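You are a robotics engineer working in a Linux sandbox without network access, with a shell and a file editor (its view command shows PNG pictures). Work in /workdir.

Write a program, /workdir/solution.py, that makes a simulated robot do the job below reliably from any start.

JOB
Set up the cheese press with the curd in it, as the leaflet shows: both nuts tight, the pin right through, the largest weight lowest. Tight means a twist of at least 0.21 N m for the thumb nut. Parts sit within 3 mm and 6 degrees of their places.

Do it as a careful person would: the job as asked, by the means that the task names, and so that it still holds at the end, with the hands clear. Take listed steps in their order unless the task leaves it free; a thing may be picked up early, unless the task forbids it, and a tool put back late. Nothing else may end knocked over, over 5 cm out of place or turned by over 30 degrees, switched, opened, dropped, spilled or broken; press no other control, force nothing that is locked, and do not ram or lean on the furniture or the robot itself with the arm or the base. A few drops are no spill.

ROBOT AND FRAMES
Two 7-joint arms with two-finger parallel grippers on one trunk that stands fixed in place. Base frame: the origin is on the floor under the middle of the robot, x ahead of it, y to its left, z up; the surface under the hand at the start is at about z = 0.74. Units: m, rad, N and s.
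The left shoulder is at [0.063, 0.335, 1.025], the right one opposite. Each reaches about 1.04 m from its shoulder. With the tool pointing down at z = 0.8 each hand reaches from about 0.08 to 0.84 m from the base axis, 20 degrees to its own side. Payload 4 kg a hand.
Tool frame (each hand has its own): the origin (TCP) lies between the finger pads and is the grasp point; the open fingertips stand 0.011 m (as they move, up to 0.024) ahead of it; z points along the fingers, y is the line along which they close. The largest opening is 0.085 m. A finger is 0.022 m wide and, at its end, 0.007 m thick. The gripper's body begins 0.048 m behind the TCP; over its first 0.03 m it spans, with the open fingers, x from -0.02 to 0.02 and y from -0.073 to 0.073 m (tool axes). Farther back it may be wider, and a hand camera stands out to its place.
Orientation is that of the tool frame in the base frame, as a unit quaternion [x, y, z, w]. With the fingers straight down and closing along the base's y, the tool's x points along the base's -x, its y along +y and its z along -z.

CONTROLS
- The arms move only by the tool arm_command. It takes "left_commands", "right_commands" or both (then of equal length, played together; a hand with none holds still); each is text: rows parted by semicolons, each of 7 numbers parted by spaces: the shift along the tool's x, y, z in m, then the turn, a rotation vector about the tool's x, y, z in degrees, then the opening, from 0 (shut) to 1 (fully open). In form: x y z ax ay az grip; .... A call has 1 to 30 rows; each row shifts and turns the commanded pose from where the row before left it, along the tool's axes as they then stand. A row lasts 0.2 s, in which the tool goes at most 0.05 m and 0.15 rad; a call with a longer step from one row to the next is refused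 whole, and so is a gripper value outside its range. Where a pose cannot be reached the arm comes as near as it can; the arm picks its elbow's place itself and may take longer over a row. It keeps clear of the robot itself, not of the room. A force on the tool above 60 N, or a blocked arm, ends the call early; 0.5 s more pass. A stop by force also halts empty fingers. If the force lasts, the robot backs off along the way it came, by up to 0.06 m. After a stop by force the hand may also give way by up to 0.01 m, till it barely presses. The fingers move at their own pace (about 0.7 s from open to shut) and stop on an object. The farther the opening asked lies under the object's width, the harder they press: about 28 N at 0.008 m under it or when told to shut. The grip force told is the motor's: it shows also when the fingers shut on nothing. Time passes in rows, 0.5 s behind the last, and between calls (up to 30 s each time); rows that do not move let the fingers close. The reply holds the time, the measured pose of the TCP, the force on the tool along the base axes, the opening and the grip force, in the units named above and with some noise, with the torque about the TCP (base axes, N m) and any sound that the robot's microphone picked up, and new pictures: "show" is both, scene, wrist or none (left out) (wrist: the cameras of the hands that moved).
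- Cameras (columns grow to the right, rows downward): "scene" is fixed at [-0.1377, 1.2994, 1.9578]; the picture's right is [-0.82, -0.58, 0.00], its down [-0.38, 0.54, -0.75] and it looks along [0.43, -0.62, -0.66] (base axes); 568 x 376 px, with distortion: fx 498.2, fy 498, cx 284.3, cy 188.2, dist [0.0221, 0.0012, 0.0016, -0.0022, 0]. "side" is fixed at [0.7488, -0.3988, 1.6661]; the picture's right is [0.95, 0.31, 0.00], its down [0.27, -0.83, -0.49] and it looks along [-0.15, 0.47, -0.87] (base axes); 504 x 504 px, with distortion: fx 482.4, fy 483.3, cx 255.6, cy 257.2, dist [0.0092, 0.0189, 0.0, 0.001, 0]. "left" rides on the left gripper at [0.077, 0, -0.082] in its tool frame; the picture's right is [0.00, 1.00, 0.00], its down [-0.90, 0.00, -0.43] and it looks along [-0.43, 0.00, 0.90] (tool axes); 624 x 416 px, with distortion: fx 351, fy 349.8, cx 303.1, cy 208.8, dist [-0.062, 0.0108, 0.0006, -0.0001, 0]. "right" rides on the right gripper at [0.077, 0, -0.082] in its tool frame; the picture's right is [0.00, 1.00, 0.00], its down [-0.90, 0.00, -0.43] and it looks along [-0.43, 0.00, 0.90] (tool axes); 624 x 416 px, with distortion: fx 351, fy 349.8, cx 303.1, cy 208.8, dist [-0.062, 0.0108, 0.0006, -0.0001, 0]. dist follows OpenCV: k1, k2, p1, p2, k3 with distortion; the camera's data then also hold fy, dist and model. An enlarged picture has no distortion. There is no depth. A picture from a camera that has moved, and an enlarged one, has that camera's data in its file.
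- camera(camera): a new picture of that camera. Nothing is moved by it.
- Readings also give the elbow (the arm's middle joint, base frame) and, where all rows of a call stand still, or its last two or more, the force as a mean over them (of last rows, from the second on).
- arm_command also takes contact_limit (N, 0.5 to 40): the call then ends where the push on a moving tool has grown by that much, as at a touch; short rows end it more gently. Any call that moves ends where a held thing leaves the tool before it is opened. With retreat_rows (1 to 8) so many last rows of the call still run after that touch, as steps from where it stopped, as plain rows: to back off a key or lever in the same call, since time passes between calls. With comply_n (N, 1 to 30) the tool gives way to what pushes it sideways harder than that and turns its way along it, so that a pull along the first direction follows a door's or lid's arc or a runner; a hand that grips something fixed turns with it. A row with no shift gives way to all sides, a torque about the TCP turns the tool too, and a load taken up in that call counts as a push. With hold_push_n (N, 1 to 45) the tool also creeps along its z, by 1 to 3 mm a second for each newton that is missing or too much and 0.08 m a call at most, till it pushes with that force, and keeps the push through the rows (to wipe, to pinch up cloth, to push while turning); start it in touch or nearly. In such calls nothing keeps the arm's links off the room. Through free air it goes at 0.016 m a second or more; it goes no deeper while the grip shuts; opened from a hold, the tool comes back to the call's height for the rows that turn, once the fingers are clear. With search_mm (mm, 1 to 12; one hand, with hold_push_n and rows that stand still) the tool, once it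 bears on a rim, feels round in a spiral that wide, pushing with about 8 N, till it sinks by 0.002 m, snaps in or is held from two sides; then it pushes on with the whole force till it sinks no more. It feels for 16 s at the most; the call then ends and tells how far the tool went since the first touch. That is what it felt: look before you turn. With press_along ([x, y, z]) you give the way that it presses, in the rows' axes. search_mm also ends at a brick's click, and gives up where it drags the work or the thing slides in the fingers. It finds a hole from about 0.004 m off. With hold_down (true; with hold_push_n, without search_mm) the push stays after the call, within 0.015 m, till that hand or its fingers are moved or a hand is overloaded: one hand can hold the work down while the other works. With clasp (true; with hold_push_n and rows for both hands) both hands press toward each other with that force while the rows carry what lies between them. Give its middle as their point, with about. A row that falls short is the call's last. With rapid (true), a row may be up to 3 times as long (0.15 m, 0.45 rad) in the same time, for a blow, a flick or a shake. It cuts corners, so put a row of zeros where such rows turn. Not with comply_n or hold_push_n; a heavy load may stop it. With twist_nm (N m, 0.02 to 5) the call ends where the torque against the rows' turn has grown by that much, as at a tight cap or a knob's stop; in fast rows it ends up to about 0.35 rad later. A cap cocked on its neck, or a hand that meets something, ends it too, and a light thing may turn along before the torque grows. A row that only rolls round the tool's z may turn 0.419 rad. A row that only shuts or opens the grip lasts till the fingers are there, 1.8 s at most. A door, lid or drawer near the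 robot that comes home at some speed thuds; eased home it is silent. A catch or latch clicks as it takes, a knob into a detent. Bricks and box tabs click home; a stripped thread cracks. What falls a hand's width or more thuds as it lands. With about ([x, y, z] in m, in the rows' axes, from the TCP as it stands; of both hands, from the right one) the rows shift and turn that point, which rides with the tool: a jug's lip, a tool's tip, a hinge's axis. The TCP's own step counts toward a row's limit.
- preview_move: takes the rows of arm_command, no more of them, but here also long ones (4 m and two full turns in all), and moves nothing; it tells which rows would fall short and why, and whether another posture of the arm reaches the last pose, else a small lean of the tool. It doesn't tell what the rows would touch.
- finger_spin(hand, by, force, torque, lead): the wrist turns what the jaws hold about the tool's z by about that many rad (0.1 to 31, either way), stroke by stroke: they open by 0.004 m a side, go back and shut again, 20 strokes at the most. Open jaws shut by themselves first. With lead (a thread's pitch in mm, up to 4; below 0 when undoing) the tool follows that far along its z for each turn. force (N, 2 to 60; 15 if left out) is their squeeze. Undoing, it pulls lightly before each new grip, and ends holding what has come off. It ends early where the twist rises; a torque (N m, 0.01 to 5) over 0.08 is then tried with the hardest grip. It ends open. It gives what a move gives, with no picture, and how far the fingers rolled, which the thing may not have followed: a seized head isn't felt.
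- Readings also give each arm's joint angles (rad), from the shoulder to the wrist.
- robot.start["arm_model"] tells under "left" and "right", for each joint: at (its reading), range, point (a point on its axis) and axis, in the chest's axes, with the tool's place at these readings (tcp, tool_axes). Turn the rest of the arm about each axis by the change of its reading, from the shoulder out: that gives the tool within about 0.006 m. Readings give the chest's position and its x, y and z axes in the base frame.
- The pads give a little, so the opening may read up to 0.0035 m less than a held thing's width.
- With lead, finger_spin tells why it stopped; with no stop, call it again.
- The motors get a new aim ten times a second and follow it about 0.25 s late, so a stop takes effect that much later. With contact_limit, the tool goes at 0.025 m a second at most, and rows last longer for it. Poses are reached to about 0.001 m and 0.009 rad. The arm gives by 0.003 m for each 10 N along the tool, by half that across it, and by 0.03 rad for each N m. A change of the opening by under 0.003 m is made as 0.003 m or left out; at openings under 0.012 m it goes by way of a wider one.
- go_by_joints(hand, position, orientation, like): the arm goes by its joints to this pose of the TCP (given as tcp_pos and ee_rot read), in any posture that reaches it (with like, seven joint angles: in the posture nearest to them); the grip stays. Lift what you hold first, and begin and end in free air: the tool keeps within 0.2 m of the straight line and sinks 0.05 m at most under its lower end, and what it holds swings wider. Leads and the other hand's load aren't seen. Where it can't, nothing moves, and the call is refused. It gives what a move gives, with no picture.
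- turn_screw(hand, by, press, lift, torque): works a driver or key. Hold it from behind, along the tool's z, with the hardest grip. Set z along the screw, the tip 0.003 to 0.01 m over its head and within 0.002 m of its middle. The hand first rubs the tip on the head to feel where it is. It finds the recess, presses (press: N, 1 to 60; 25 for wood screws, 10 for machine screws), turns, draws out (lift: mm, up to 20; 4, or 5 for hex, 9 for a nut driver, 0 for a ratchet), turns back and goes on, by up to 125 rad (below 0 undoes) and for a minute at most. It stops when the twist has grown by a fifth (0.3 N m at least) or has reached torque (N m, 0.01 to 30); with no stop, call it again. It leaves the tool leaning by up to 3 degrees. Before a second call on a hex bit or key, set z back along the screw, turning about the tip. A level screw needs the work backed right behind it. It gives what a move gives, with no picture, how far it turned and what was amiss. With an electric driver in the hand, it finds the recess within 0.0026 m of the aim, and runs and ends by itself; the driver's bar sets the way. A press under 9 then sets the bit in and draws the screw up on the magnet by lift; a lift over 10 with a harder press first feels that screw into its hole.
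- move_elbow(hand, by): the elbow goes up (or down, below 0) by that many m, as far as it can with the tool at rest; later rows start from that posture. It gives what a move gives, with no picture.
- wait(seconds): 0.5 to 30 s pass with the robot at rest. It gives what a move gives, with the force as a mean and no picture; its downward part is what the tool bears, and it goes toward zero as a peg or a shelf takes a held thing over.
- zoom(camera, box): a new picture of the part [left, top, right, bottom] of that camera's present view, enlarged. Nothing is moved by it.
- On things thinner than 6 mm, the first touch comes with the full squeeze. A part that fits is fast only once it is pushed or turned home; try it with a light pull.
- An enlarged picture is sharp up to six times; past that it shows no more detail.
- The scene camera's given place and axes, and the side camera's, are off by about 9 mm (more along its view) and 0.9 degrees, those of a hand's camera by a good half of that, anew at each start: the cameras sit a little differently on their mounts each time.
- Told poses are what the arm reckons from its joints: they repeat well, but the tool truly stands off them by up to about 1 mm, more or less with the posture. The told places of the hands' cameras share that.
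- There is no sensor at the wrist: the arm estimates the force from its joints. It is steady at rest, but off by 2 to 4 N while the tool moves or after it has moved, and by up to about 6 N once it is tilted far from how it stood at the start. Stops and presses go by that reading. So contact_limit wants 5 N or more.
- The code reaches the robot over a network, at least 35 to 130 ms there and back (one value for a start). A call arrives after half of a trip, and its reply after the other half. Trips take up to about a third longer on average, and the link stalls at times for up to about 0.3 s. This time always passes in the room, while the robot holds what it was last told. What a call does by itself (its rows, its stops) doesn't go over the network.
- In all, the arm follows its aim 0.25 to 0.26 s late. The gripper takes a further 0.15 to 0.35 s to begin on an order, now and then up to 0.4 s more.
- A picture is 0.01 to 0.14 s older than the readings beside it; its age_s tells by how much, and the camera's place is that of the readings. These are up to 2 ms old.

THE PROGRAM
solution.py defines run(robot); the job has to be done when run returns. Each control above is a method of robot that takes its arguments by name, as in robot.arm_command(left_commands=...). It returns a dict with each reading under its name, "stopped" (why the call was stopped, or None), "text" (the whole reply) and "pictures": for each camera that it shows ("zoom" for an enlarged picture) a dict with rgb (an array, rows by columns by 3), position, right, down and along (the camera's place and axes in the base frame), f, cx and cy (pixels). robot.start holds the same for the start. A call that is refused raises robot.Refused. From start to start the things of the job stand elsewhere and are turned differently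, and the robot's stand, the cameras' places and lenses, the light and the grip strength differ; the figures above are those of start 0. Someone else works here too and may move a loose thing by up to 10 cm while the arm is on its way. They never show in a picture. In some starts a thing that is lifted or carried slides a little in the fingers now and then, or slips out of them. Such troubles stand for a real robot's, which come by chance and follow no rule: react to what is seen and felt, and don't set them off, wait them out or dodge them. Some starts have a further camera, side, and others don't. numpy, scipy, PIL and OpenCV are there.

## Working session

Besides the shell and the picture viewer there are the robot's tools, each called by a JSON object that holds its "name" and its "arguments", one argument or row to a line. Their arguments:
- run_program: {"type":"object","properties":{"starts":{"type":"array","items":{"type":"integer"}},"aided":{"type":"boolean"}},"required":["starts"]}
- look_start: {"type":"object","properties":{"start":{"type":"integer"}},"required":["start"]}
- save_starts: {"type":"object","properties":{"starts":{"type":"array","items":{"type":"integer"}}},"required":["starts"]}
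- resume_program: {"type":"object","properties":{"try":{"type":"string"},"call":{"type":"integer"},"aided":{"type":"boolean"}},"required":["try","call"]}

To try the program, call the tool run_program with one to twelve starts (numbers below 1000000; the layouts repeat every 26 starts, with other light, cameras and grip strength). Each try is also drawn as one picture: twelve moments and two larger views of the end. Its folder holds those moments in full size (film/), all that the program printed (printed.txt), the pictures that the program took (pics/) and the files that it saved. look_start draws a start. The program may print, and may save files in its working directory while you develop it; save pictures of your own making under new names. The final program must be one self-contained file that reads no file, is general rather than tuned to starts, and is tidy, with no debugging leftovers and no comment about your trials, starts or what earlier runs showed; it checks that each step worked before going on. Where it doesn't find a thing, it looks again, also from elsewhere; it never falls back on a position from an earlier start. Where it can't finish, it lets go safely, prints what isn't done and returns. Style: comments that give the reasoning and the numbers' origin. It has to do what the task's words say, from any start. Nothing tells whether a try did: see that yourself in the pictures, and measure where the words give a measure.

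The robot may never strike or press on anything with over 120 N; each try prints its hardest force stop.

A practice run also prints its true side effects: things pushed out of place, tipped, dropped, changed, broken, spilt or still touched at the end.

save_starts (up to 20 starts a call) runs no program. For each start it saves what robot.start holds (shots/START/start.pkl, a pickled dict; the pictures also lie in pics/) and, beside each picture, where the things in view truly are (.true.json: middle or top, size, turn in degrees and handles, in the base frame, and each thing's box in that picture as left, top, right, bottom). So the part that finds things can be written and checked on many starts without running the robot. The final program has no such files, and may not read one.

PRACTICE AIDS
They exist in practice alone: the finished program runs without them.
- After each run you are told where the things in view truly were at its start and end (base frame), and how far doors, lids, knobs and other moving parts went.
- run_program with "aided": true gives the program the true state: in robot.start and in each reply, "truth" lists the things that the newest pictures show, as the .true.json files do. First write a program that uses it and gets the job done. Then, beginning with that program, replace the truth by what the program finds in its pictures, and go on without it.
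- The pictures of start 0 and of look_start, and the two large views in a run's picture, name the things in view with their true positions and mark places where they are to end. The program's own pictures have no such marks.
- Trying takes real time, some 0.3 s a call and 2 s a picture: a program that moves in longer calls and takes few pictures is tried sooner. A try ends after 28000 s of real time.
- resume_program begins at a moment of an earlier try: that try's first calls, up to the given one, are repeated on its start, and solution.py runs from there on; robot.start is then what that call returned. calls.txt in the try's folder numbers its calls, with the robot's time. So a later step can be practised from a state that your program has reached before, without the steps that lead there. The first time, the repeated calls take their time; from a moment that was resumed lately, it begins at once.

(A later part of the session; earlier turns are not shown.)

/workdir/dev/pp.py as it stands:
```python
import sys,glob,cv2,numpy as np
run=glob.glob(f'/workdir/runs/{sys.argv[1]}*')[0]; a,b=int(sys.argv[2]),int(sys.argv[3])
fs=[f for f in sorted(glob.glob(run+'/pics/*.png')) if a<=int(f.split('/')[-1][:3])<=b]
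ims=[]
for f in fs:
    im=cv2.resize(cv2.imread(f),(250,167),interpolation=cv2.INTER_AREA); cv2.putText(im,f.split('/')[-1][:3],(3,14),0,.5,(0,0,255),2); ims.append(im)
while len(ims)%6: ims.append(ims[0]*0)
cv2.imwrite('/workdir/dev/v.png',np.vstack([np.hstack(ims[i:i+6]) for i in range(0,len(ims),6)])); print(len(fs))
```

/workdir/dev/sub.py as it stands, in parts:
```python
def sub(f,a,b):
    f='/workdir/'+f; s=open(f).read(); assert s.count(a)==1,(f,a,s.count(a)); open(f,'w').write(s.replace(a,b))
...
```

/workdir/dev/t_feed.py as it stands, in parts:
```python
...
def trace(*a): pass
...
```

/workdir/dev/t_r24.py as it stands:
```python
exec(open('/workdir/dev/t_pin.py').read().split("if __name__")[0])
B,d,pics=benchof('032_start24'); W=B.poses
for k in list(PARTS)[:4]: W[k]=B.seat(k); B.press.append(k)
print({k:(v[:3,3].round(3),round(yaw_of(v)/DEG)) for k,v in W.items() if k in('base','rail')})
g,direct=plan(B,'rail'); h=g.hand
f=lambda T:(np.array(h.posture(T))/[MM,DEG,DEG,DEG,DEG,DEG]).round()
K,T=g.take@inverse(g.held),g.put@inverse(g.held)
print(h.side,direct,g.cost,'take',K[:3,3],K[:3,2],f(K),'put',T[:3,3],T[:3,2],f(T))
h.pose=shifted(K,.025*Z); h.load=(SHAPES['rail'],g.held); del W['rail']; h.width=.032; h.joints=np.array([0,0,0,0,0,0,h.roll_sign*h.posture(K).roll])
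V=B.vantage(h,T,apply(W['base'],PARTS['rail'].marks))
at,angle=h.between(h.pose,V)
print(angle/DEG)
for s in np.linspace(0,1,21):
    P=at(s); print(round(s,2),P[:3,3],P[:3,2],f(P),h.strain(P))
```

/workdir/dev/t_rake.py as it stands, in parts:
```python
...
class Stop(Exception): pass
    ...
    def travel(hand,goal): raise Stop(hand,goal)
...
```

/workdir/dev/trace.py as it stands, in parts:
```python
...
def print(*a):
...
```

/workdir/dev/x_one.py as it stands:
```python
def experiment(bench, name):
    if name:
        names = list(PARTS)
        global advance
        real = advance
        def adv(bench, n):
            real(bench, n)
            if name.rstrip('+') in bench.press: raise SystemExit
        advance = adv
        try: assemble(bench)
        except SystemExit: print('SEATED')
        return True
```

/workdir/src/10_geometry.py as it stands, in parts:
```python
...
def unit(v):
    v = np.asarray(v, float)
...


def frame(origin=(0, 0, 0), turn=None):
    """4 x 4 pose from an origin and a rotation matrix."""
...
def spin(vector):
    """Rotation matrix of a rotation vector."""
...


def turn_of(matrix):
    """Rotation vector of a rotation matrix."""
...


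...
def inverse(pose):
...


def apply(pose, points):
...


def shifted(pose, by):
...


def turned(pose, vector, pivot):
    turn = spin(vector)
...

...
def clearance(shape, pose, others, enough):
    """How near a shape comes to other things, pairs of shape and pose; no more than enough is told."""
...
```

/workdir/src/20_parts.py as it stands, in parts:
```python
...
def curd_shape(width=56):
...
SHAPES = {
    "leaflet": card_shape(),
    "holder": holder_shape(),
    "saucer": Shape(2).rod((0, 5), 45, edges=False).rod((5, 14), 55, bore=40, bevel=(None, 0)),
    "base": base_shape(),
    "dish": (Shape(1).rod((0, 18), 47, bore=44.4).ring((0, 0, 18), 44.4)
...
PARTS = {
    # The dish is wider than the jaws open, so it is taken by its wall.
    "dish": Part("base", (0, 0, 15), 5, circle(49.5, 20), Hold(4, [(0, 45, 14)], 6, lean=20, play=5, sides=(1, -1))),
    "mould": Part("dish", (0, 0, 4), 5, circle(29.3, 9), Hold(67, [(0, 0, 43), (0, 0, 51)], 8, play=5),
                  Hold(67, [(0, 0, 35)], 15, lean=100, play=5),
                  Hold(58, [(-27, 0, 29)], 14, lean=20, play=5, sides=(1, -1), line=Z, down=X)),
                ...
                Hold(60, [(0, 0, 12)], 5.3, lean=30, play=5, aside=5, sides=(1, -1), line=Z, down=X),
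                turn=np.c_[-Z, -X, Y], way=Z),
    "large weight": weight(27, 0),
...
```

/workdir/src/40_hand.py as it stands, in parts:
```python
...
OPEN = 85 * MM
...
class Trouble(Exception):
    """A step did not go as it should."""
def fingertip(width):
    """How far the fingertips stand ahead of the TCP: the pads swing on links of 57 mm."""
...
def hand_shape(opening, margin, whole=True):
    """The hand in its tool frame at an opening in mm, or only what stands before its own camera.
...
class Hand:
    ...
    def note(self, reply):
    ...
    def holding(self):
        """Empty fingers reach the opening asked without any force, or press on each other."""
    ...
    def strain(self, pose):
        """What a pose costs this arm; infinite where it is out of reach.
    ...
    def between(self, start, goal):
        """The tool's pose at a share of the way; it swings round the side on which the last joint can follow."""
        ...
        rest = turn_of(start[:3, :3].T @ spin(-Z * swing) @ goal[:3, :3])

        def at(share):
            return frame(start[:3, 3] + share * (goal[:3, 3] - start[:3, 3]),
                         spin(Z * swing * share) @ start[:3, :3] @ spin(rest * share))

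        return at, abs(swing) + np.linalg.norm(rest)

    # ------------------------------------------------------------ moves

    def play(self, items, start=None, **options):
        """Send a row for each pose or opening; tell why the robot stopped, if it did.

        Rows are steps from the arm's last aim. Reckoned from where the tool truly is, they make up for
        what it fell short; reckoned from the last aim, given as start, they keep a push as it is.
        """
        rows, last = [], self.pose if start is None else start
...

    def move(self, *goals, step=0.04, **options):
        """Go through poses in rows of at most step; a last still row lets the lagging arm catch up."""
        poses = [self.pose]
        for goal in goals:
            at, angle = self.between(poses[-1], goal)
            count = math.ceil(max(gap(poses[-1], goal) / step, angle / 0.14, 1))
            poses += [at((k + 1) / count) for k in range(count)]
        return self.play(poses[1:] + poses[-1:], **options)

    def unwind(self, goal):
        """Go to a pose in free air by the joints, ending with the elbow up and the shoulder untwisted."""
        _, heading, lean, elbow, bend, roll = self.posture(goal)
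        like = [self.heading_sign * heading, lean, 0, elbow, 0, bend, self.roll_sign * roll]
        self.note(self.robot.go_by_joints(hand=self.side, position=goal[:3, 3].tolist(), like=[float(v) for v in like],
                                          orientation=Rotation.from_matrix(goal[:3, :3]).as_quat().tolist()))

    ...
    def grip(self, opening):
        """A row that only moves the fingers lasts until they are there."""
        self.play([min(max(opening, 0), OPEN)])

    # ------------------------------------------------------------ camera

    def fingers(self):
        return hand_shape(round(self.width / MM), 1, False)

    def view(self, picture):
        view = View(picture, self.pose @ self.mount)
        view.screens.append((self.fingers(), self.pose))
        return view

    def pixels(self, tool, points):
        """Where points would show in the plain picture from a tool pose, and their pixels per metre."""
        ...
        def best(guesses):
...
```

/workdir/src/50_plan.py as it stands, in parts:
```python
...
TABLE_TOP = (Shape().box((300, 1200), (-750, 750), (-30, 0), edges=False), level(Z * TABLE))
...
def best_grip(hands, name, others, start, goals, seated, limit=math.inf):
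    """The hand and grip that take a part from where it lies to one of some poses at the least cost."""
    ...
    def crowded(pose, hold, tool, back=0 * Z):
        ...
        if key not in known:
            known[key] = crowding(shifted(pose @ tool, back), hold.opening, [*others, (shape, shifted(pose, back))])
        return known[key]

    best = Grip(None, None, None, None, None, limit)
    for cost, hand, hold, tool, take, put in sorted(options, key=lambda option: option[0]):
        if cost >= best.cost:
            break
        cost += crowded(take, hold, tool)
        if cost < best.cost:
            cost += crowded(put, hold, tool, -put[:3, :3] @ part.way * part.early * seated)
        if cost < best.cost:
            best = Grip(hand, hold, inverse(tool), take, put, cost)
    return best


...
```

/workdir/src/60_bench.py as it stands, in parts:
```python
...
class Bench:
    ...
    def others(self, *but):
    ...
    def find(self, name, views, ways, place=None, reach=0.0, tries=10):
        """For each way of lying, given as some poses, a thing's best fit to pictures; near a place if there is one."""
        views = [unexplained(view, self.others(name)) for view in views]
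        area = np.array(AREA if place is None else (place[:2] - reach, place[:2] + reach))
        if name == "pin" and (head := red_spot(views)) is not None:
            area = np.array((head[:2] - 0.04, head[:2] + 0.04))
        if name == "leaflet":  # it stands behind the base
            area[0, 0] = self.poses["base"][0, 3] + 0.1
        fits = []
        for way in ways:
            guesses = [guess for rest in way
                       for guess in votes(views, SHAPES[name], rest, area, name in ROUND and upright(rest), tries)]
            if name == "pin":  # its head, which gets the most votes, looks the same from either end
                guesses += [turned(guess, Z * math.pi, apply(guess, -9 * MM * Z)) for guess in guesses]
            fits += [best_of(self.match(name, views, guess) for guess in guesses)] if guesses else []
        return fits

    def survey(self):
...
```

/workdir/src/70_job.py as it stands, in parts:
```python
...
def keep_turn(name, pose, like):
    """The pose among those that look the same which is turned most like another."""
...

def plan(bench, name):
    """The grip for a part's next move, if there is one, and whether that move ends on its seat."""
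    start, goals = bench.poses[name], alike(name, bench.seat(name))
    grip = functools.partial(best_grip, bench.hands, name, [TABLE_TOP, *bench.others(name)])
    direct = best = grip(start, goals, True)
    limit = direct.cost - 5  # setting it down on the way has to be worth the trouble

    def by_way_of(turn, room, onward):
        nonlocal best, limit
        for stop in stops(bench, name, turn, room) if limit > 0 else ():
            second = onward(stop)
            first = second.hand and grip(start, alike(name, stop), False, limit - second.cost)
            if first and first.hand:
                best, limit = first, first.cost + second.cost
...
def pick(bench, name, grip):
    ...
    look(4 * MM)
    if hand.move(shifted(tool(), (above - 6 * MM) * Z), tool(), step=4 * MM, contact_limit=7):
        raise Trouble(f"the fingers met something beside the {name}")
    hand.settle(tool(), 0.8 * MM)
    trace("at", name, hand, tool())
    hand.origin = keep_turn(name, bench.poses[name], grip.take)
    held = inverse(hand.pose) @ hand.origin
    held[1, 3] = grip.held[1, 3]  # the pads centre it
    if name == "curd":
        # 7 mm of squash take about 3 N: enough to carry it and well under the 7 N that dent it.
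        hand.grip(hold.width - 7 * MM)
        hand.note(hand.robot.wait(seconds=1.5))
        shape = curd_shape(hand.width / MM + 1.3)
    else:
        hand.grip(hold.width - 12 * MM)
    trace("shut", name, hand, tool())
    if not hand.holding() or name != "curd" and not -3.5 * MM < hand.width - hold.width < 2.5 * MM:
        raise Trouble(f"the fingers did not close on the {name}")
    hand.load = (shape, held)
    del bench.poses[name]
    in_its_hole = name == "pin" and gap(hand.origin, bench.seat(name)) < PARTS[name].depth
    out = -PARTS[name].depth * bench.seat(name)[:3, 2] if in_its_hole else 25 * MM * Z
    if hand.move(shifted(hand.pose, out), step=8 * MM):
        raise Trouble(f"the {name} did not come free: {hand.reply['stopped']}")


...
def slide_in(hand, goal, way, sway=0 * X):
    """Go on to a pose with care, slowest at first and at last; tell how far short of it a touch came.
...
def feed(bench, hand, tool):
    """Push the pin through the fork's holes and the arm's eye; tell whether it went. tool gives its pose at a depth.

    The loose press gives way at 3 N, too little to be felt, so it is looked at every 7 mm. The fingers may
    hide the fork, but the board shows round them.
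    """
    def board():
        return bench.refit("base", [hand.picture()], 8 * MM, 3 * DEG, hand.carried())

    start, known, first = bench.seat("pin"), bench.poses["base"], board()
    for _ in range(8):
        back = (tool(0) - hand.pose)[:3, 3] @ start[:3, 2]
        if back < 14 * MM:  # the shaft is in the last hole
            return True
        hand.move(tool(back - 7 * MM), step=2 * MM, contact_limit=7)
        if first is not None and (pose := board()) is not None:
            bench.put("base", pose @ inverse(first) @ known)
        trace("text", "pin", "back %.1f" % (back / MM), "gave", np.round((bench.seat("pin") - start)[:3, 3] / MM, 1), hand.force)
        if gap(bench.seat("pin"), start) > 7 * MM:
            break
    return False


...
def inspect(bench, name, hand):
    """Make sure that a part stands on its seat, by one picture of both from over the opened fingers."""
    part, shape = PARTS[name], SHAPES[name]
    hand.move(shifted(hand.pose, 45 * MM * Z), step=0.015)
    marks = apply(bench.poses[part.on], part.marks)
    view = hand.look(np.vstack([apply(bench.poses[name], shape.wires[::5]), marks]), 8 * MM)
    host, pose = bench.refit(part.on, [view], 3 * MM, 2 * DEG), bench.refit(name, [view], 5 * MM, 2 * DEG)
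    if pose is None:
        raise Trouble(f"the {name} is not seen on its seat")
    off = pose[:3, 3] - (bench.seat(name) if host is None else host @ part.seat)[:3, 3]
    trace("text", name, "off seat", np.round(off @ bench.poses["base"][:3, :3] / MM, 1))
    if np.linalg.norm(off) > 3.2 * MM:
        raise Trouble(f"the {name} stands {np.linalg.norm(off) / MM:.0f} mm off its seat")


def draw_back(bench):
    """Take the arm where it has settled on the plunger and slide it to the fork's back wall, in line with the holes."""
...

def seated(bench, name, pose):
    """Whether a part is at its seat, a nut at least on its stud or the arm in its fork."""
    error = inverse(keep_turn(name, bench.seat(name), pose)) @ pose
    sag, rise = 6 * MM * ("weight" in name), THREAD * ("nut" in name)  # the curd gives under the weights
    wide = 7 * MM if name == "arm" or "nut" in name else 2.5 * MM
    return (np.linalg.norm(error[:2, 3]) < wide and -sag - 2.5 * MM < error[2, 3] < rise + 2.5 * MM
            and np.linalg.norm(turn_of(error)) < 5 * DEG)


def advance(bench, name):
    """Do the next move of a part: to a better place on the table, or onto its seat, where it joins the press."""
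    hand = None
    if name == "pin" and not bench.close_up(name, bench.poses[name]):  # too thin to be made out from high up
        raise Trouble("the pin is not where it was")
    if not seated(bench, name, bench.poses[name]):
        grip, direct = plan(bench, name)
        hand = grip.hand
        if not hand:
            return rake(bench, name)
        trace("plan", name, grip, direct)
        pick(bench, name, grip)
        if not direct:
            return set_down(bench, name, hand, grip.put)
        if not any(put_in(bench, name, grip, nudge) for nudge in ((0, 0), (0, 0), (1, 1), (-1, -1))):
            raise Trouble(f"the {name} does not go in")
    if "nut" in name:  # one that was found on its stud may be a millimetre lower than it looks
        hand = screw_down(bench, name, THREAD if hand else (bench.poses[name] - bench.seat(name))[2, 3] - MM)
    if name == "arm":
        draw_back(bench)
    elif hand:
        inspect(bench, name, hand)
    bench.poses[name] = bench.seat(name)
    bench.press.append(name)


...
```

{"name": "resume_program", "arguments": {
  "try": "052_start125",
  "call": 77
}}

```text
start 125: the program ran to its end; ended at 320 s after 150 calls; force stops 0; side effects: none; picture: runs/053_start125/film.png
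truly, at the start (base frame, m): cheese press base middle [0.721, 0.107, 0.812], turned -98.0 degrees; whey dish middle [0.601, 0.407, 0.749], turned 69.0 degrees; cheese mould middle [0.596, 0.526, 0.769], turned -165.0 degrees; round of curd middle [0.743, 0.359, 0.766], turned -100.0 degrees; wooden follower middle [0.732, 0.487, 0.754], turned -90.0 degrees; head rail middle [0.52, 0.195, 0.772], turned 85.0 degrees; press plunger middle [0.657, -0.106, 0.771], turned 33.0 degrees; press arm middle [0.594, 0.106, 0.769], turned -86.0 degrees; pivot pin middle [0.658, -0.17, 0.747], turned -11.0 degrees; large iron weight middle [0.721, -0.388, 0.746], turned 105.0 degrees; middle iron weight middle [0.597, -0.148, 0.746], turned -13.0 degrees; small iron weight middle [0.579, -0.216, 0.746], turned 55.0 degrees; thumb nut middle [0.492, 0.352, 0.747], turned -14.0 degrees; thumb nut middle [0.472, -0.022, 0.747], turned 51.0 degrees; pin holder middle [0.752, -0.16, 0.753], turned -90.0 degrees; curd saucer middle [0.743, 0.359, 0.747], turned -100.0 degrees
truly, at the end (base frame, m): cheese press base middle [0.721, 0.107, 0.812], turned -98.0 degrees; whey dish middle [0.725, 0.127, 0.764], turned 48.0 degrees; cheese mould middle [0.726, 0.128, 0.788], turned 157.0 degrees; round of curd middle [0.742, 0.359, 0.766], turned -108.0 degrees; wooden follower middle [0.732, 0.487, 0.754], turned -90.0 degrees; head rail middle [0.52, 0.195, 0.772], turned 85.0 degrees; press plunger middle [0.657, -0.106, 0.771], turned 33.0 degrees; press arm middle [0.594, 0.106, 0.769], turned -86.0 degrees; pivot pin middle [0.658, -0.17, 0.747], turned -11.0 degrees; large iron weight middle [0.721, -0.388, 0.746], turned 105.0 degrees; middle iron weight middle [0.597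, -0.148, 0.746], turned -13.0 degrees; small iron weight middle [0.579, -0.216, 0.746], turned 55.0 degrees; thumb nut middle [0.492, 0.352, 0.747], turned -14.0 degrees; thumb nut middle [0.472, -0.022, 0.747], turned 51.0 degrees; curd saucer middle [0.743, 0.359, 0.747], turned -100.0 degrees; leaflet middle [0.981, 0.182, 0.873], turned -102.0 degrees
aim 49 dt 1.4 46.8/16.9 52.0/1.2 46.0/0.1 49.1/3.8 49.1/2.5 49.1/2.9 49.1/2.9 49.1/3.3 up 49.1/2.9 49.1/2.3 49.1/3.4 49.1/2.7 down 49.1/3.1
aim 49 dt 2.1 50.4/5.5! 49.1/2.8 49.1/3.3 49.1/2.7 49.1/2.9 49.1/3.0 49.1/2.8 49.1/2.8 up 49.1/3.3 49.1/2.3 49.1/2.9 49.1/2.5 down 49.1/2.4
aim 51 dt 1.4 51.5/2.3 51.5/1.1 51.5/1.6 51.5/1.1 51.5/1.6 51.5/1.2 51.5/1.4 51.5/2.0 up 51.5/1.6 51.5/0.5 51.5/0.8 51.5/1.0 down 51.5/1.5!
aim 52 dt 1.1 52.0/2.5 51.5/1.3 51.5/1.0 51.5/1.0 51.5/1.2 51.5/1.1 51.5/0.5 51.5/1.5 up 51.5/1.3 51.5/0.9 51.5/1.2 51.5/1.2 down 51.5/1.2
aim 50 dt 1.4 48.9/4.2 48.9/3.6 48.9/3.3 48.9/3.9 48.9/3.7 48.9/3.4 48.9/3.7 48.9/3.6 up 48.4/3.3 48.4/3.3 48.4/3.0 48.4/3.1 down 48.9/3.9
aim 53 dt 1.8 53.3/0.0! 53.6/0.7 53.6/0.6 53.6/0.7 53.6/0.8 53.6/0.5 53.6/0.4 53.6/0.0 up 53.3/0.1 53.3/0.1 53.3/0.0 53.3/0.1 down 54.1/0.9
aim 51 dt 1.3 51.5/1.5 51.2/1.7 51.2/1.2 51.2/1.5 51.2/1.3 51.2/0.7 51.2/1.6 51.2/1.3 up 51.2/0.7 51.2/1.6 51.2/1.2 51.2/1.0 down 51.2/1.0
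aim 52 dt 1.9 52.5/0.1! 52.8/0.6 52.8/0.9 52.8/1.0 52.8/0.9 52.8/0.6 52.8/0.3 52.8/0.8 up 52.5/0.1 52.5/0.1 52.5/0.0 52.5/0.1 down 46.0/1.9
aim 50 dt 2.1 50.4/1.7! 50.4/1.2 50.4/1.3 50.4/1.9 50.4/1.8 50.4/1.6 50.4/1.1 50.4/1.5 up 50.4/1.1 50.4/1.0 50.4/1.5 50.4/1.1 down 50.4/1.2
aim 48 dt 1.5 46.8/5.0 46.8/4.8 46.8/5.0 46.8/4.8 46.8/5.0 46.8/5.3 46.8/5.0 46.8/5.0 up 46.3/4.3 46.3/4.6 46.3/4.4 46.3/4.1 down 46.3/4.7
```

```bash
cd /workdir; ls runs/052_start110/pics/*.png | wc -l; python - <<'P'
import glob
fs=sorted(glob.glob('/workdir/runs/052_start110/pics/*.png')); print([f.split('/')[-1][:3] for f in fs][-130:])
P
python dev/pp.py 052_start110 470 700
```

```text
217
['375', '378', '381', '383', '389', '391', '397', '401', '408', '419', '422', '424', '426', '431', '433', '442', '444', '446', '449', '451', '453', '456', '458', '460', '462', '464', '466', '471', '473', '478', '480', '482', '484', '486', '488', '490', '492', '494', '497', '499', '501', '504', '506', '508', '510', '512', '514', '516', '519', '521', '523', '526', '528', '533', '535', '541', '543', '545', '547', '550', '552', '554', '557', '559', '561', '563', '565', '567', '569', '571', '573', '575', '578', '580', '582', '585', '587', '592', '594', '600', '602', '604', '606', '608', '610', '612', '616', '618', '625', '627', '629', '631', '633', '635', '637', '640', '642', '644', '646', '648', '651', '653', '658', '660', '667', '669', '671', '673', '675', '677', '679', '682', '686', '688', '693', '695', '698', '701', '704', '706', '711', '713', '717', '720', '723', '725', '730', '732', '735', '738']
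90
```

View /workdir/dev/v.png

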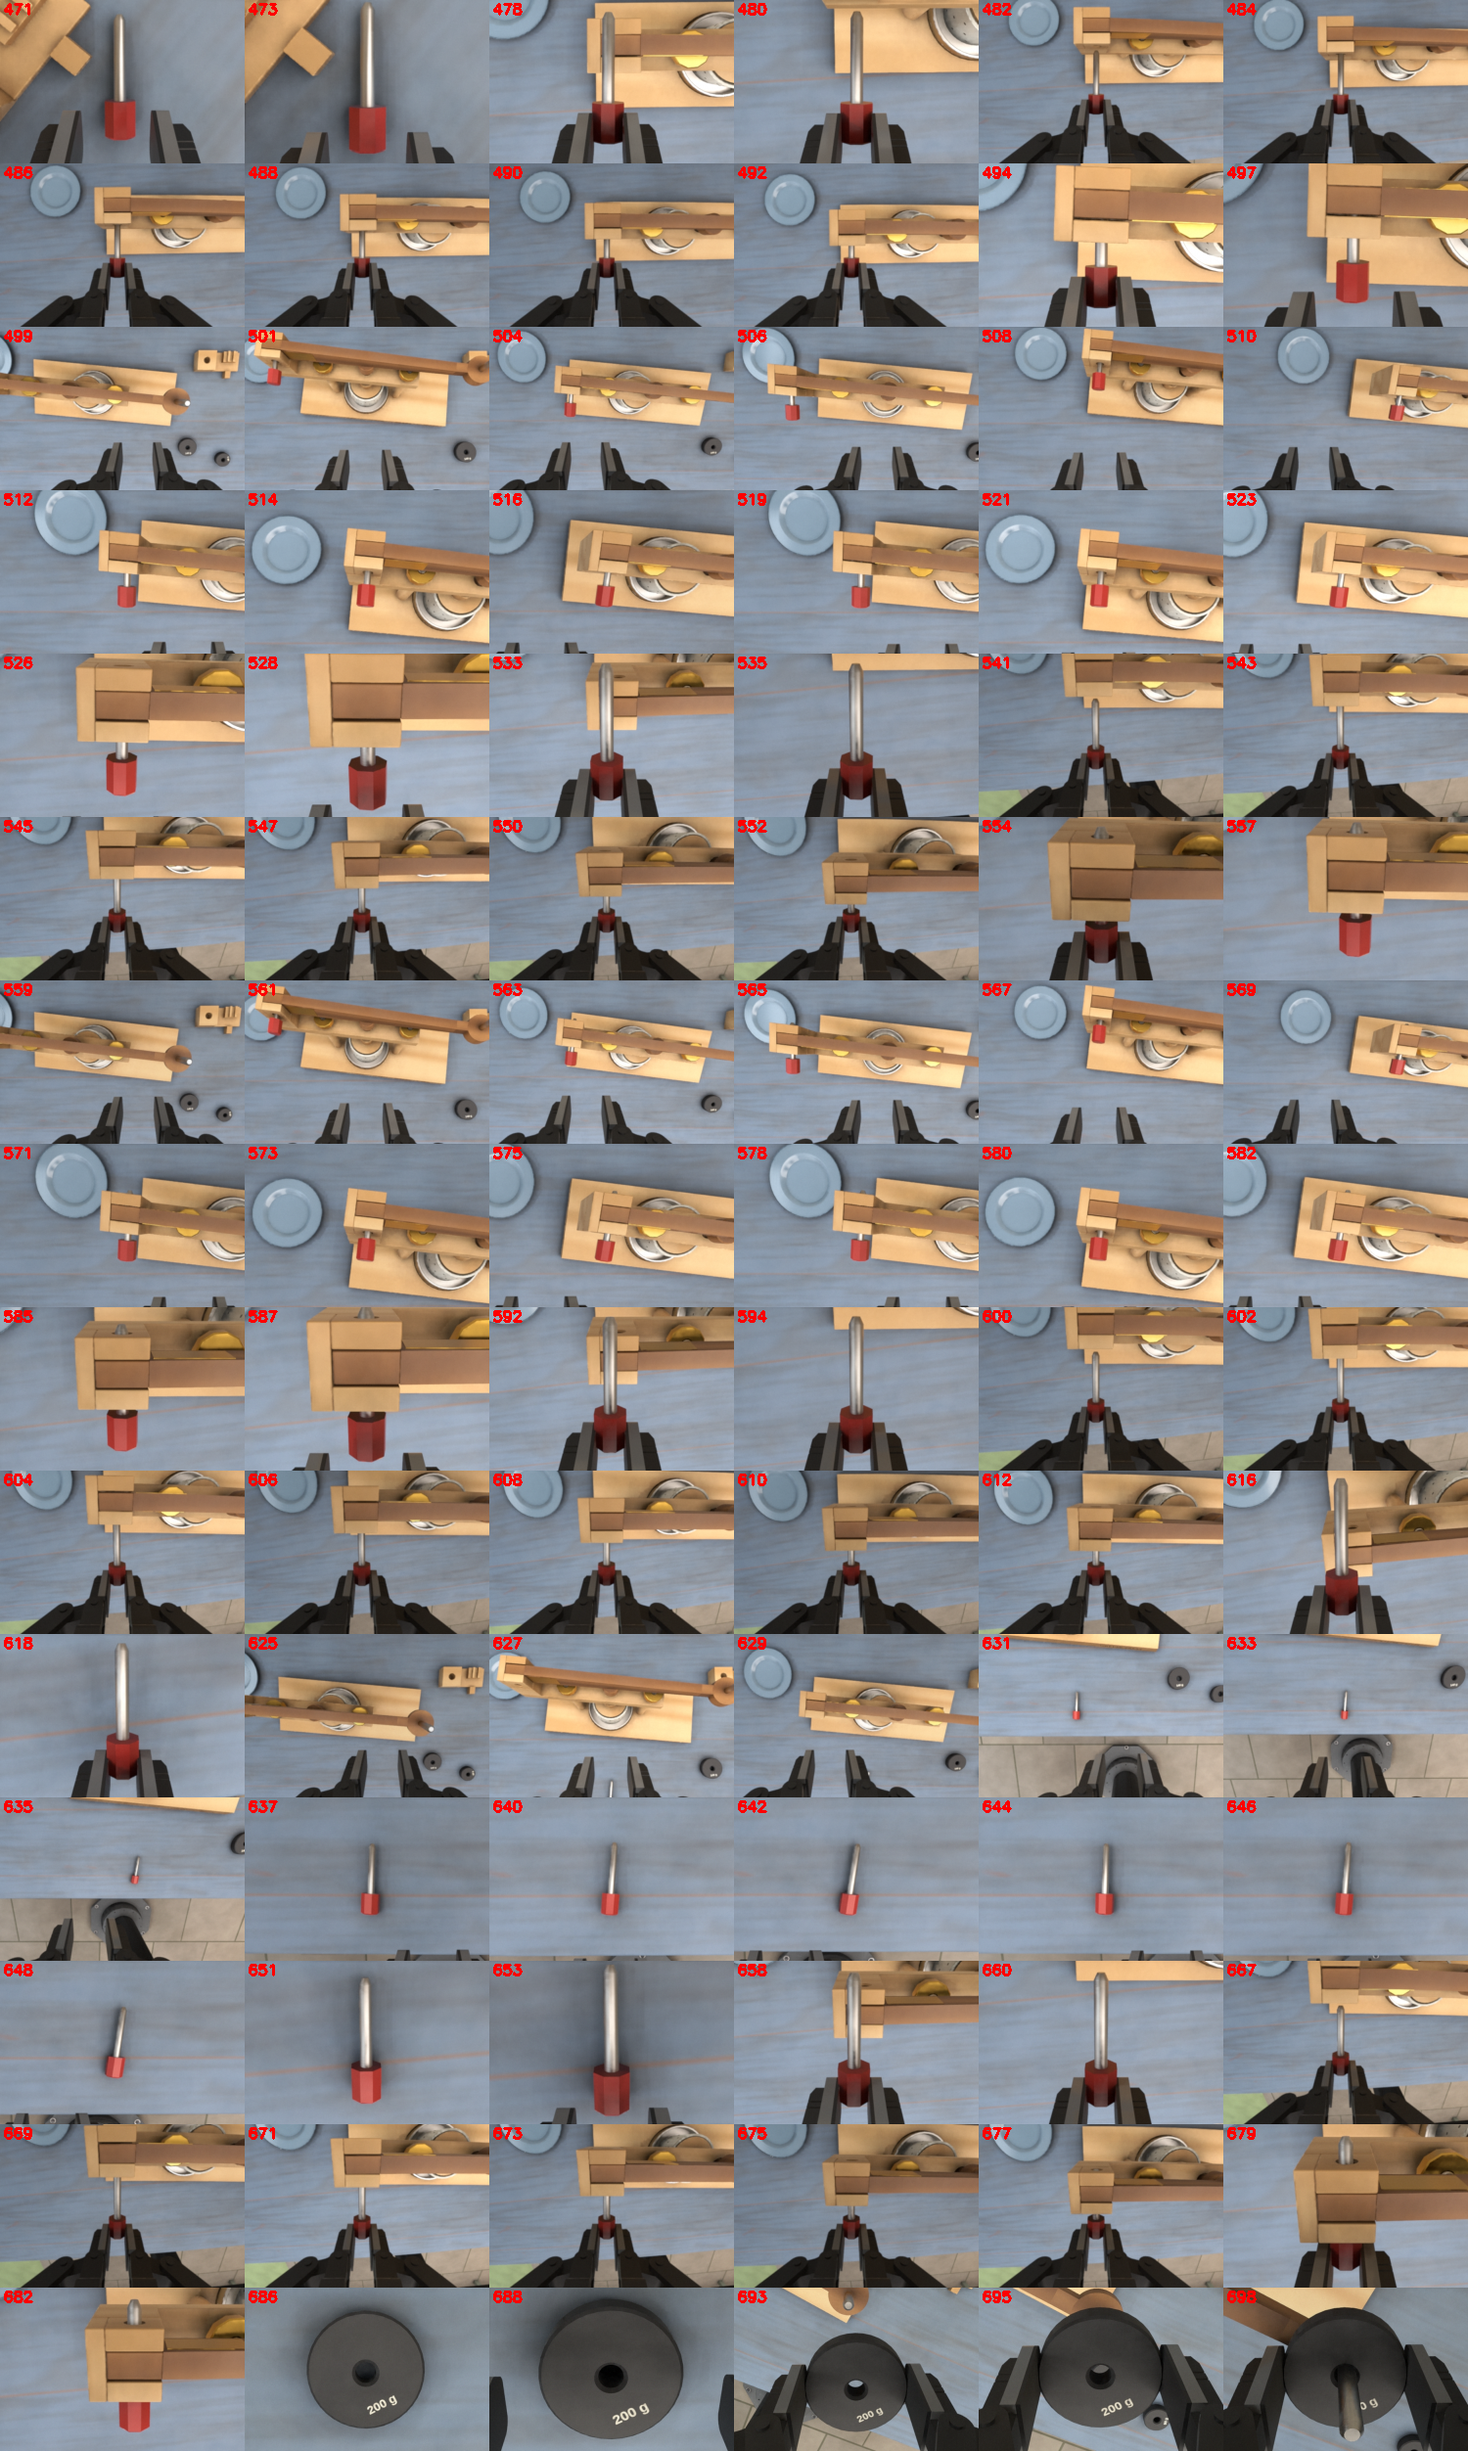

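```bash
cd /workdir && python dev/pp.py 052_start110 140 290; sed -n 160,215p runs/052_start110/calls.txt | tr '\n' ';'
```

```text
30
160 275.5 s zoom;161 279.9 s arm_command;162 284.2 s arm_command;163 288.6 s arm_command;164 292.8 s arm_command;165 297.0 s arm_command;166 297.1 s zoom;167 301.4 s arm_command;168 305.6 s arm_command;169 310.0 s arm_command;170 314.4 s arm_command;171 318.8 s arm_command;172 318.8 s zoom;173 323.4 s arm_command;174 327.9 s arm_command;175 332.1 s arm_command;176 336.3 s arm_command;177 340.5 s arm_command;178 340.5 s zoom;179 345.3 s arm_command;180 349.5 s arm_command;181 353.9 s arm_command;182 358.0 s arm_command;183 362.4 s arm_command;184 362.5 s zoom;185 367.0 s arm_command;186 371.8 s arm_command;187 376.1 s arm_command;188 380.5 s arm_command;189 384.7 s arm_command;190 384.7 s zoom;191 389.1 s arm_command;192 393.3 s arm_command;193 397.7 s arm_command;194 402.2 s arm_command;195 406.6 s arm_command;196 406.6 s zoom;197 411.2 s arm_command;198 415.6 s arm_command;199 415.6 s zoom;200 418.2 s arm_command;201 419.1 s arm_command;202 420.1 s arm_command;203 421.0 s arm_command;204 422.0 s arm_command;205 422.9 s arm_command;206 424.7 s arm_command;207 426.2 s arm_command;208 426.4 s zoom;209 428.9 s arm_command;210 429.9 s arm_command;211 430.8 s arm_command;212 431.8 s arm_command;213 432.7 s arm_command;214 433.7 s arm_command;215 435.6 s arm_command;
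```

View /workdir/dev/v.png

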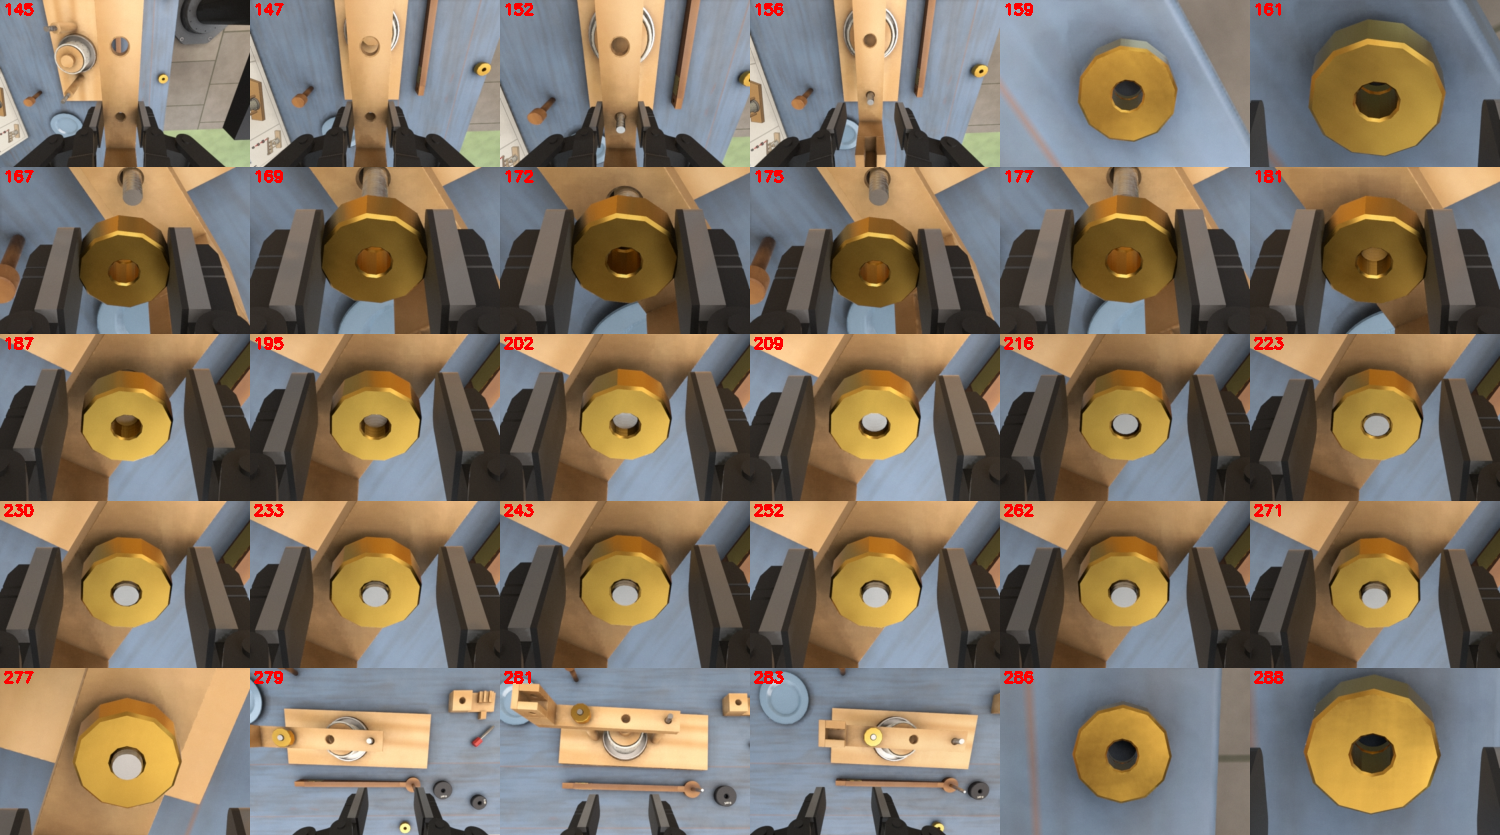

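```bash
cd /workdir && grep -h "pin: off seat" runs/*/trace.txt | cut -c1-60; grep -h "curd: off seat" runs/*/trace.txt | cut -c1-60 | tail -12; cp -r src /tmp/src_bak7; python - <<'P'
exec(open('dev/sub.py').read())
# 1. reachable swing
between('src/40_hand.py','''        def at(share):
            return frame(start[:3, 3] + share''','''    # ------------------------------------------------------------ moves''','''        def at(share, straighten):
            pose = frame(start[:3, 3] + share * (goal[:3, 3] - start[:3, 3]),
                         spin(Z * swing * share) @ start[:3, :3] @ spin(rest * share))
            bow = np.cross(pose[:3, 2], unit(start[:3, 2] + share * (goal[:3, 2] - start[:3, 2])))
            return turned(pose, straighten * bow, pose[:3, 3])

        def beyond_reach(straighten):
            return sum(self.strain(shifted(at(share, straighten), rise * Z)) == math.inf
                       for share in np.linspace(0.1, 0.9, 9) for rise in (0, 0.1))

        # A leaning tool that swings round keeps its load level, but may point back at the robot on the way,
        # which puts the wrist out of reach. It is then straightened as much as it takes.
        straighten = min((0, 0.5, 1), key=beyond_reach) if abs(swing) > 20 * DEG else 0
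        return functools.partial(at, straighten=straighten), abs(swing) + np.linalg.norm(rest)

''')
# 2. false alarms
between('src/40_hand.py','''    def move(self, *goals''','''    def unwind''','''    def move(self, *goals, step=0.04, alarms=2, **options):
        """Go through poses in rows of at most step; a last still row lets the lagging arm catch up.

        The robot also stops for a load that has only stirred between the fingers, and is then sent on.
        """
        poses = [self.pose]
        for goal in goals:
            at, angle = self.between(poses[-1], goal)
            count = math.ceil(max(gap(poses[-1], goal) / step, angle / 0.14, 1))
            poses += [at((k + 1) / count) for k in range(count)]
        stopped = self.play(poses[1:] + poses[-1:], **options)
        if alarms and "left the tool" in (stopped or ""):
            passed = np.argmin([np.linalg.norm(pose - self.pose) for pose in poses[:-1]])
            return self.move(*poses[passed + 1:], step=step, alarms=alarms - 1, **options)
        return stopped

''')
sub('src/40_hand.py','''        self.play([min(max(opening, 0), OPEN)])
''','''        self.play([min(max(opening, 0), OPEN)])

    def steady_squeeze(self):
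        """On something soft the fingers may hunt to and fro for a few seconds; tell the force that they end with."""
        readings = []
        for _ in range(12):
            self.note(self.robot.wait(seconds=0.5))
            readings.append((self.width, self.squeeze))
            widths, squeezes = np.transpose(readings[-4:])
            if len(widths) == 4 and np.ptp(widths) < 0.7 * MM:
                break
        return squeezes.mean()
''')
between('src/70_job.py','''    if name == "curd":
        # 7 mm''','''    hand.load = (shape, held)''','''    if name == "curd":
        # 7 mm of squash take about 3 N: enough to carry it and well under the 7 N that dent it. The
        # fingers only close smoothly in one go, so for a softer curd they open and begin again.
        for squash in (7, 8, 9):
            hand.grip(hold.opening)
            hand.grip(hold.width - squash * MM)
            if hand.steady_squeeze() > 2.2:
                break
        shape = curd_shape(hand.width / MM + 1.3)
    else:
        hand.grip(hold.width - 12 * MM)
    trace("shut", name, hand, tool())
    if not hand.holding() or not -(12 if name == "curd" else 3.5) * MM < hand.width - hold.width < 2.5 * MM:
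        raise Trouble(f"the fingers did not close on the {name}")
''')
sub('src/70_job.py','''    if np.linalg.norm(off) > 3.2 * MM:
''','''    if np.linalg.norm(off) > (5.2 if name == "curd" else 3.2) * MM:  # the curd has 2 mm of room all round
''')
between('src/70_job.py','''def seated(''','''def advance(''','''def push_home(bench, hands):
    """Push the pin in up to its head with the shut fingers. Held fast, it may bind and take the press along."""
    seat, shape = bench.seat("pin"), SHAPES["pin"]
    grip = best_grip(hands, "pin", [TABLE_TOP, *bench.others("pin")], seat, [seat], True)
    if not grip.hand:
        raise Trouble("neither hand can get at the pin")
    hand, tool, way = grip.hand, grip.put @ inverse(grip.held), seat[:3, 2]
    # The fingertips' leading edge is rounded off over 5 mm, so it goes 4 mm under the middle of the head's end.
    edge = apply(tool, [math.copysign(11 * MM, tool[:3, 0] @ way), 0, fingertip(0)])
    tool = shifted(tool, apply(seat, -18 * MM * Z) - 4 * MM * Z - edge)
    while clearance(hand_shape(0, 0), tool, [(shape, seat)], MM) < -0.1 * MM:
        tool = shifted(tool, -0.5 * MM * way)
    bench.use(hand, grip.hold)
    bench.travel(hand, shifted(tool, -(PARTS["pin"].early + 8 * MM) * way))
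    hand.grip(0)
    slide_in(hand, shifted(tool, MM * way), way)
    trace("pushed", "pin", hand, tool)
    hand.move(shifted(tool, -4 * MM * way))
    hand.grip(grip.hold.opening)
    bench.poses["pin"] = seat
    return hand


def seated(bench, name, pose):
    """Whether a part is at its seat; a nut need only be on its stud, the arm in its fork and the pin in the last hole."""
    error = inverse(keep_turn(name, bench.seat(name), pose)) @ pose
    sag = PARTS[name].early if name == "pin" else 6 * MM * ("weight" in name)  # the curd gives under the weights
    rise = THREAD * ("nut" in name)
    wide = 7 * MM if name in ("arm", "curd") or "nut" in name else 2.5 * MM
    tall = 5 * MM if name == "curd" else 2.5 * MM  # only its top shows in the mould
    return (np.linalg.norm(error[:2, 3]) < wide and -sag - tall < error[2, 3] < rise + tall
            and np.linalg.norm(turn_of(error)) < 5 * DEG)


''')
sub('src/70_job.py','''    if name == "arm":
        draw_back(bench)
''','''    if name == "pin":
        hand = push_home(bench, [hand] if hand else bench.hands)
    if name == "arm":
        draw_back(bench)
''')
sub('src/20_parts.py','''                turn=np.c_[-Z, -X, Y], way=Z),''','''                early=15, turn=np.c_[-Z, -X, Y], way=Z),''')
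sub('src/70_job.py','''    """Push the pin through the fork's holes and the arm's eye; tell whether it went. tool gives its pose at a depth.

    The loose press gives way at 3 N, too little to be felt, so it is looked at every 7 mm. The fingers may
    hide the fork, but the board shows round them.
    """''','''    """Bring the pin's tip through the fork and the arm's eye into the last hole; tell whether it went.

    tool gives the hand's pose for a distance from the seat. The loose press gives way at 3 N, too little to
    be felt, so it is looked at every 7 mm. The fingers may hide the fork, but the board shows round them.
    """''')
sub('src/70_job.py','''        if back < 14 * MM:  # the shaft is in the last hole
            return True
        hand.move(tool(back - 7 * MM), step=2 * MM, contact_limit=7)
''','''        if back < PARTS["pin"].early + 2 * MM:
            return True
        hand.move(tool(max(back - 7 * MM, PARTS["pin"].early)), step=2 * MM, contact_limit=7)
''')
# 3. pads must be free to close
sub('src/50_plan.py','''        cost += crowded(take, hold, tool)
        if cost < best.cost:
''','''        cost += crowded(take, hold, tool)
        # The pads must not close on something else, such as the mould round the curd.
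        if cost < best.cost and clearance(hand_shape(round(hold.width / MM), 0), take @ tool, others, MM) < -0.5 * MM:
            continue
        if cost < best.cost:
''')
# 4. try differently
sub('src/70_job.py','''def plan(bench, name):
    """The grip for a part's next move, if there is one, and whether that move ends on its seat."""''','''def plan(bench, name, detour=False):
    """The grip for a part's next move, if there is one, and whether that move ends on its seat."""''')
sub('src/70_job.py','''    limit = direct.cost - 5  # setting it down on the way has to be worth the trouble''','''    limit = math.inf if detour else direct.cost - 5  # setting it down on the way has to be worth the trouble''')
sub('src/70_job.py','def advance(bench, name):','def advance(bench, name, detour):')
sub('src/70_job.py','plan(bench, name)\n','plan(bench, name, detour)\n')
sub('src/70_job.py','''            advance(bench, name)
''','''            advance(bench, name, moves[name] % 4 == 0)  # what keeps failing is tried from a better place
''')
P
sed -i 's/def adv(bench, n):/def adv(bench, n, *a):/; s/real(bench, n)/real(bench, n, *a)/' dev/x_one.py
dev/b; python dev/t_r24.py
```

```text
#582 text pin: off seat [ 0.1 -0.7 -1.5]
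#417 text pin: off seat [ 0.3 -0.3 -1.8]
#667 text pin: off seat [-0.2 -0.3 -1.3]
#735 text pin: off seat [ 0.2 -0.3 -1.6]
#650 text pin: off seat [-2.8  1.7 -0.7]
#436 text pin: off seat [-0.2 -0.3 -1.6]
#512 text pin: off seat [-0.  -0.4 -1.6]
#459 text pin: off seat [ 0.2 -0.5 -2. ]
#690 text pin: off seat [ 0.2 -0.3 -0.9]
#765 text pin: off seat [ 0.3 -0.2 -0.9]
#481 text pin: off seat [-0.1  0.1 -0. ]
#698 text pin: off seat [ 0.5 -0.1 -1.5]
#135 text curd: off seat [0.9 0.3 0. ]
#84 text curd: off seat [0.3 0.2 0. ]
#146 text curd: off seat [ 0.4 -2.1  0. ]
#215 text curd: off seat [-0.3 -0.3  0. ]
#91 text curd: off seat [1.5 0.1 0. ]
#121 text curd: off seat [-0.5 -0.4  0. ]
#85 text curd: off seat [ 1.7 -1.5  0. ]
#85 text curd: off seat [0.7 0.7 0. ]
#106 text curd: off seat [0.4 0.8 0. ]
#87 text curd: off seat [ 1.  -1.8  0. ]
#91 text curd: off seat [-0.7 -1.1  0. ]
#114 text curd: off seat [ 1.7 -1.1  0. ]
2134 solution.py
{'base': (array([ 0.74, -0.01,  0.74]), 101), 'rail': (array([0.53, 0.01, 0.74]), -89)}
left True 12.429579485021845 take [0.53 0.04 0.77] [-0.01  0.5  -0.87] [646. -43.  65.  58.  80.  46.] put [ 0.74 -0.04  0.88] [ 0.09 -0.49 -0.87] [ 699.  -18.   64.   36.   67. -119.]
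189.91641815052918
0.0 [0.53 0.04 0.79] [-0.01  0.5  -0.87] [647. -43.  63.  57.  83.  46.] 0.0
0.05 [0.53 0.04 0.8 ] [-0.    0.46 -0.89] [645. -42.  61.  58.  81.  38.] 0.0
0.1 [0.54 0.04 0.81] [ 0.    0.42 -0.91] [644. -41.  59.  58.  80.  31.] 0.0
0.15 [0.55 0.04 0.82] [ 0.    0.38 -0.93] [643. -40.  58.  59.  78.  23.] 0.0
0.2 [0.56 0.04 0.83] [ 0.01  0.33 -0.94] [643. -39.  57.  59.  77.  16.] 0.0
0.25 [0.57 0.03 0.84] [ 0.01  0.28 -0.96] [642. -37.  55.  59.  76.   8.] 0.0
0.3 [0.57 0.03 0.85] [ 0.01  0.23 -0.97] [642. -36.  54.  59.  75.  -1.] 0.0
0.35 [0.58 0.03 0.86] [ 0.01  0.18 -0.98] [642. -34.  53.  59.  74.  -9.] 0.0
0.4 [0.59 0.03 0.87] [ 0.01  0.12 -0.99] [642. -33.  52.  59.  73. -18.] 0.0
0.45 [0.6  0.03 0.88] [ 0.01  0.06 -1.  ] [642. -31.  51.  59.  71. -26.] 0.0
0.5 [0.61 0.03 0.89] [ 0.02  0.   -1.  ] [642. -29.  50.  59.  70. -35.] 0.0
0.55 [0.61 0.03 0.89] [ 0.03 -0.06 -1.  ] [641. -28.  49.  59.  69. -44.] 0.0
0.6 [0.62 0.03 0.9 ] [ 0.04 -0.11 -0.99] [641. -26.  48.  59.  68. -53.] 0.0
0.65 [0.63 0.02 0.91] [ 0.05 -0.17 -0.98] [640. -24.  47.  60.  67. -61.] 0.0
0.7 [0.64 0.02 0.92] [ 0.06 -0.22 -0.97] [640. -23.  47.  60.  66. -70.] 0.0
0.75 [0.65 0.02 0.93] [ 0.07 -0.27 -0.96] [641. -22.  46.  59.  65. -78.] 0.0
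0.8 [0.65 0.02 0.94] [ 0.07 -0.32 -0.94] [642. -20.  46.  59.  65. -86.] 0.0
0.85 [0.66 0.02 0.95] [ 0.08 -0.37 -0.93] [644. -19.  46.  58.  65. -94.] 0.0
0.9 [0.67 0.02 0.96] [ 0.09 -0.41 -0.91] [ 647.  -18.   46.   57.   65. -102.] 0.0
0.95 [0.68 0.02 0.97] [ 0.09 -0.45 -0.89] [ 651.  -16.   47.   56.   66. -109.] 0.0
1.0 [0.69 0.02 0.98] [ 0.09 -0.49 -0.87] [ 656.  -15.   47.   54.   67. -116.] 0.0
```

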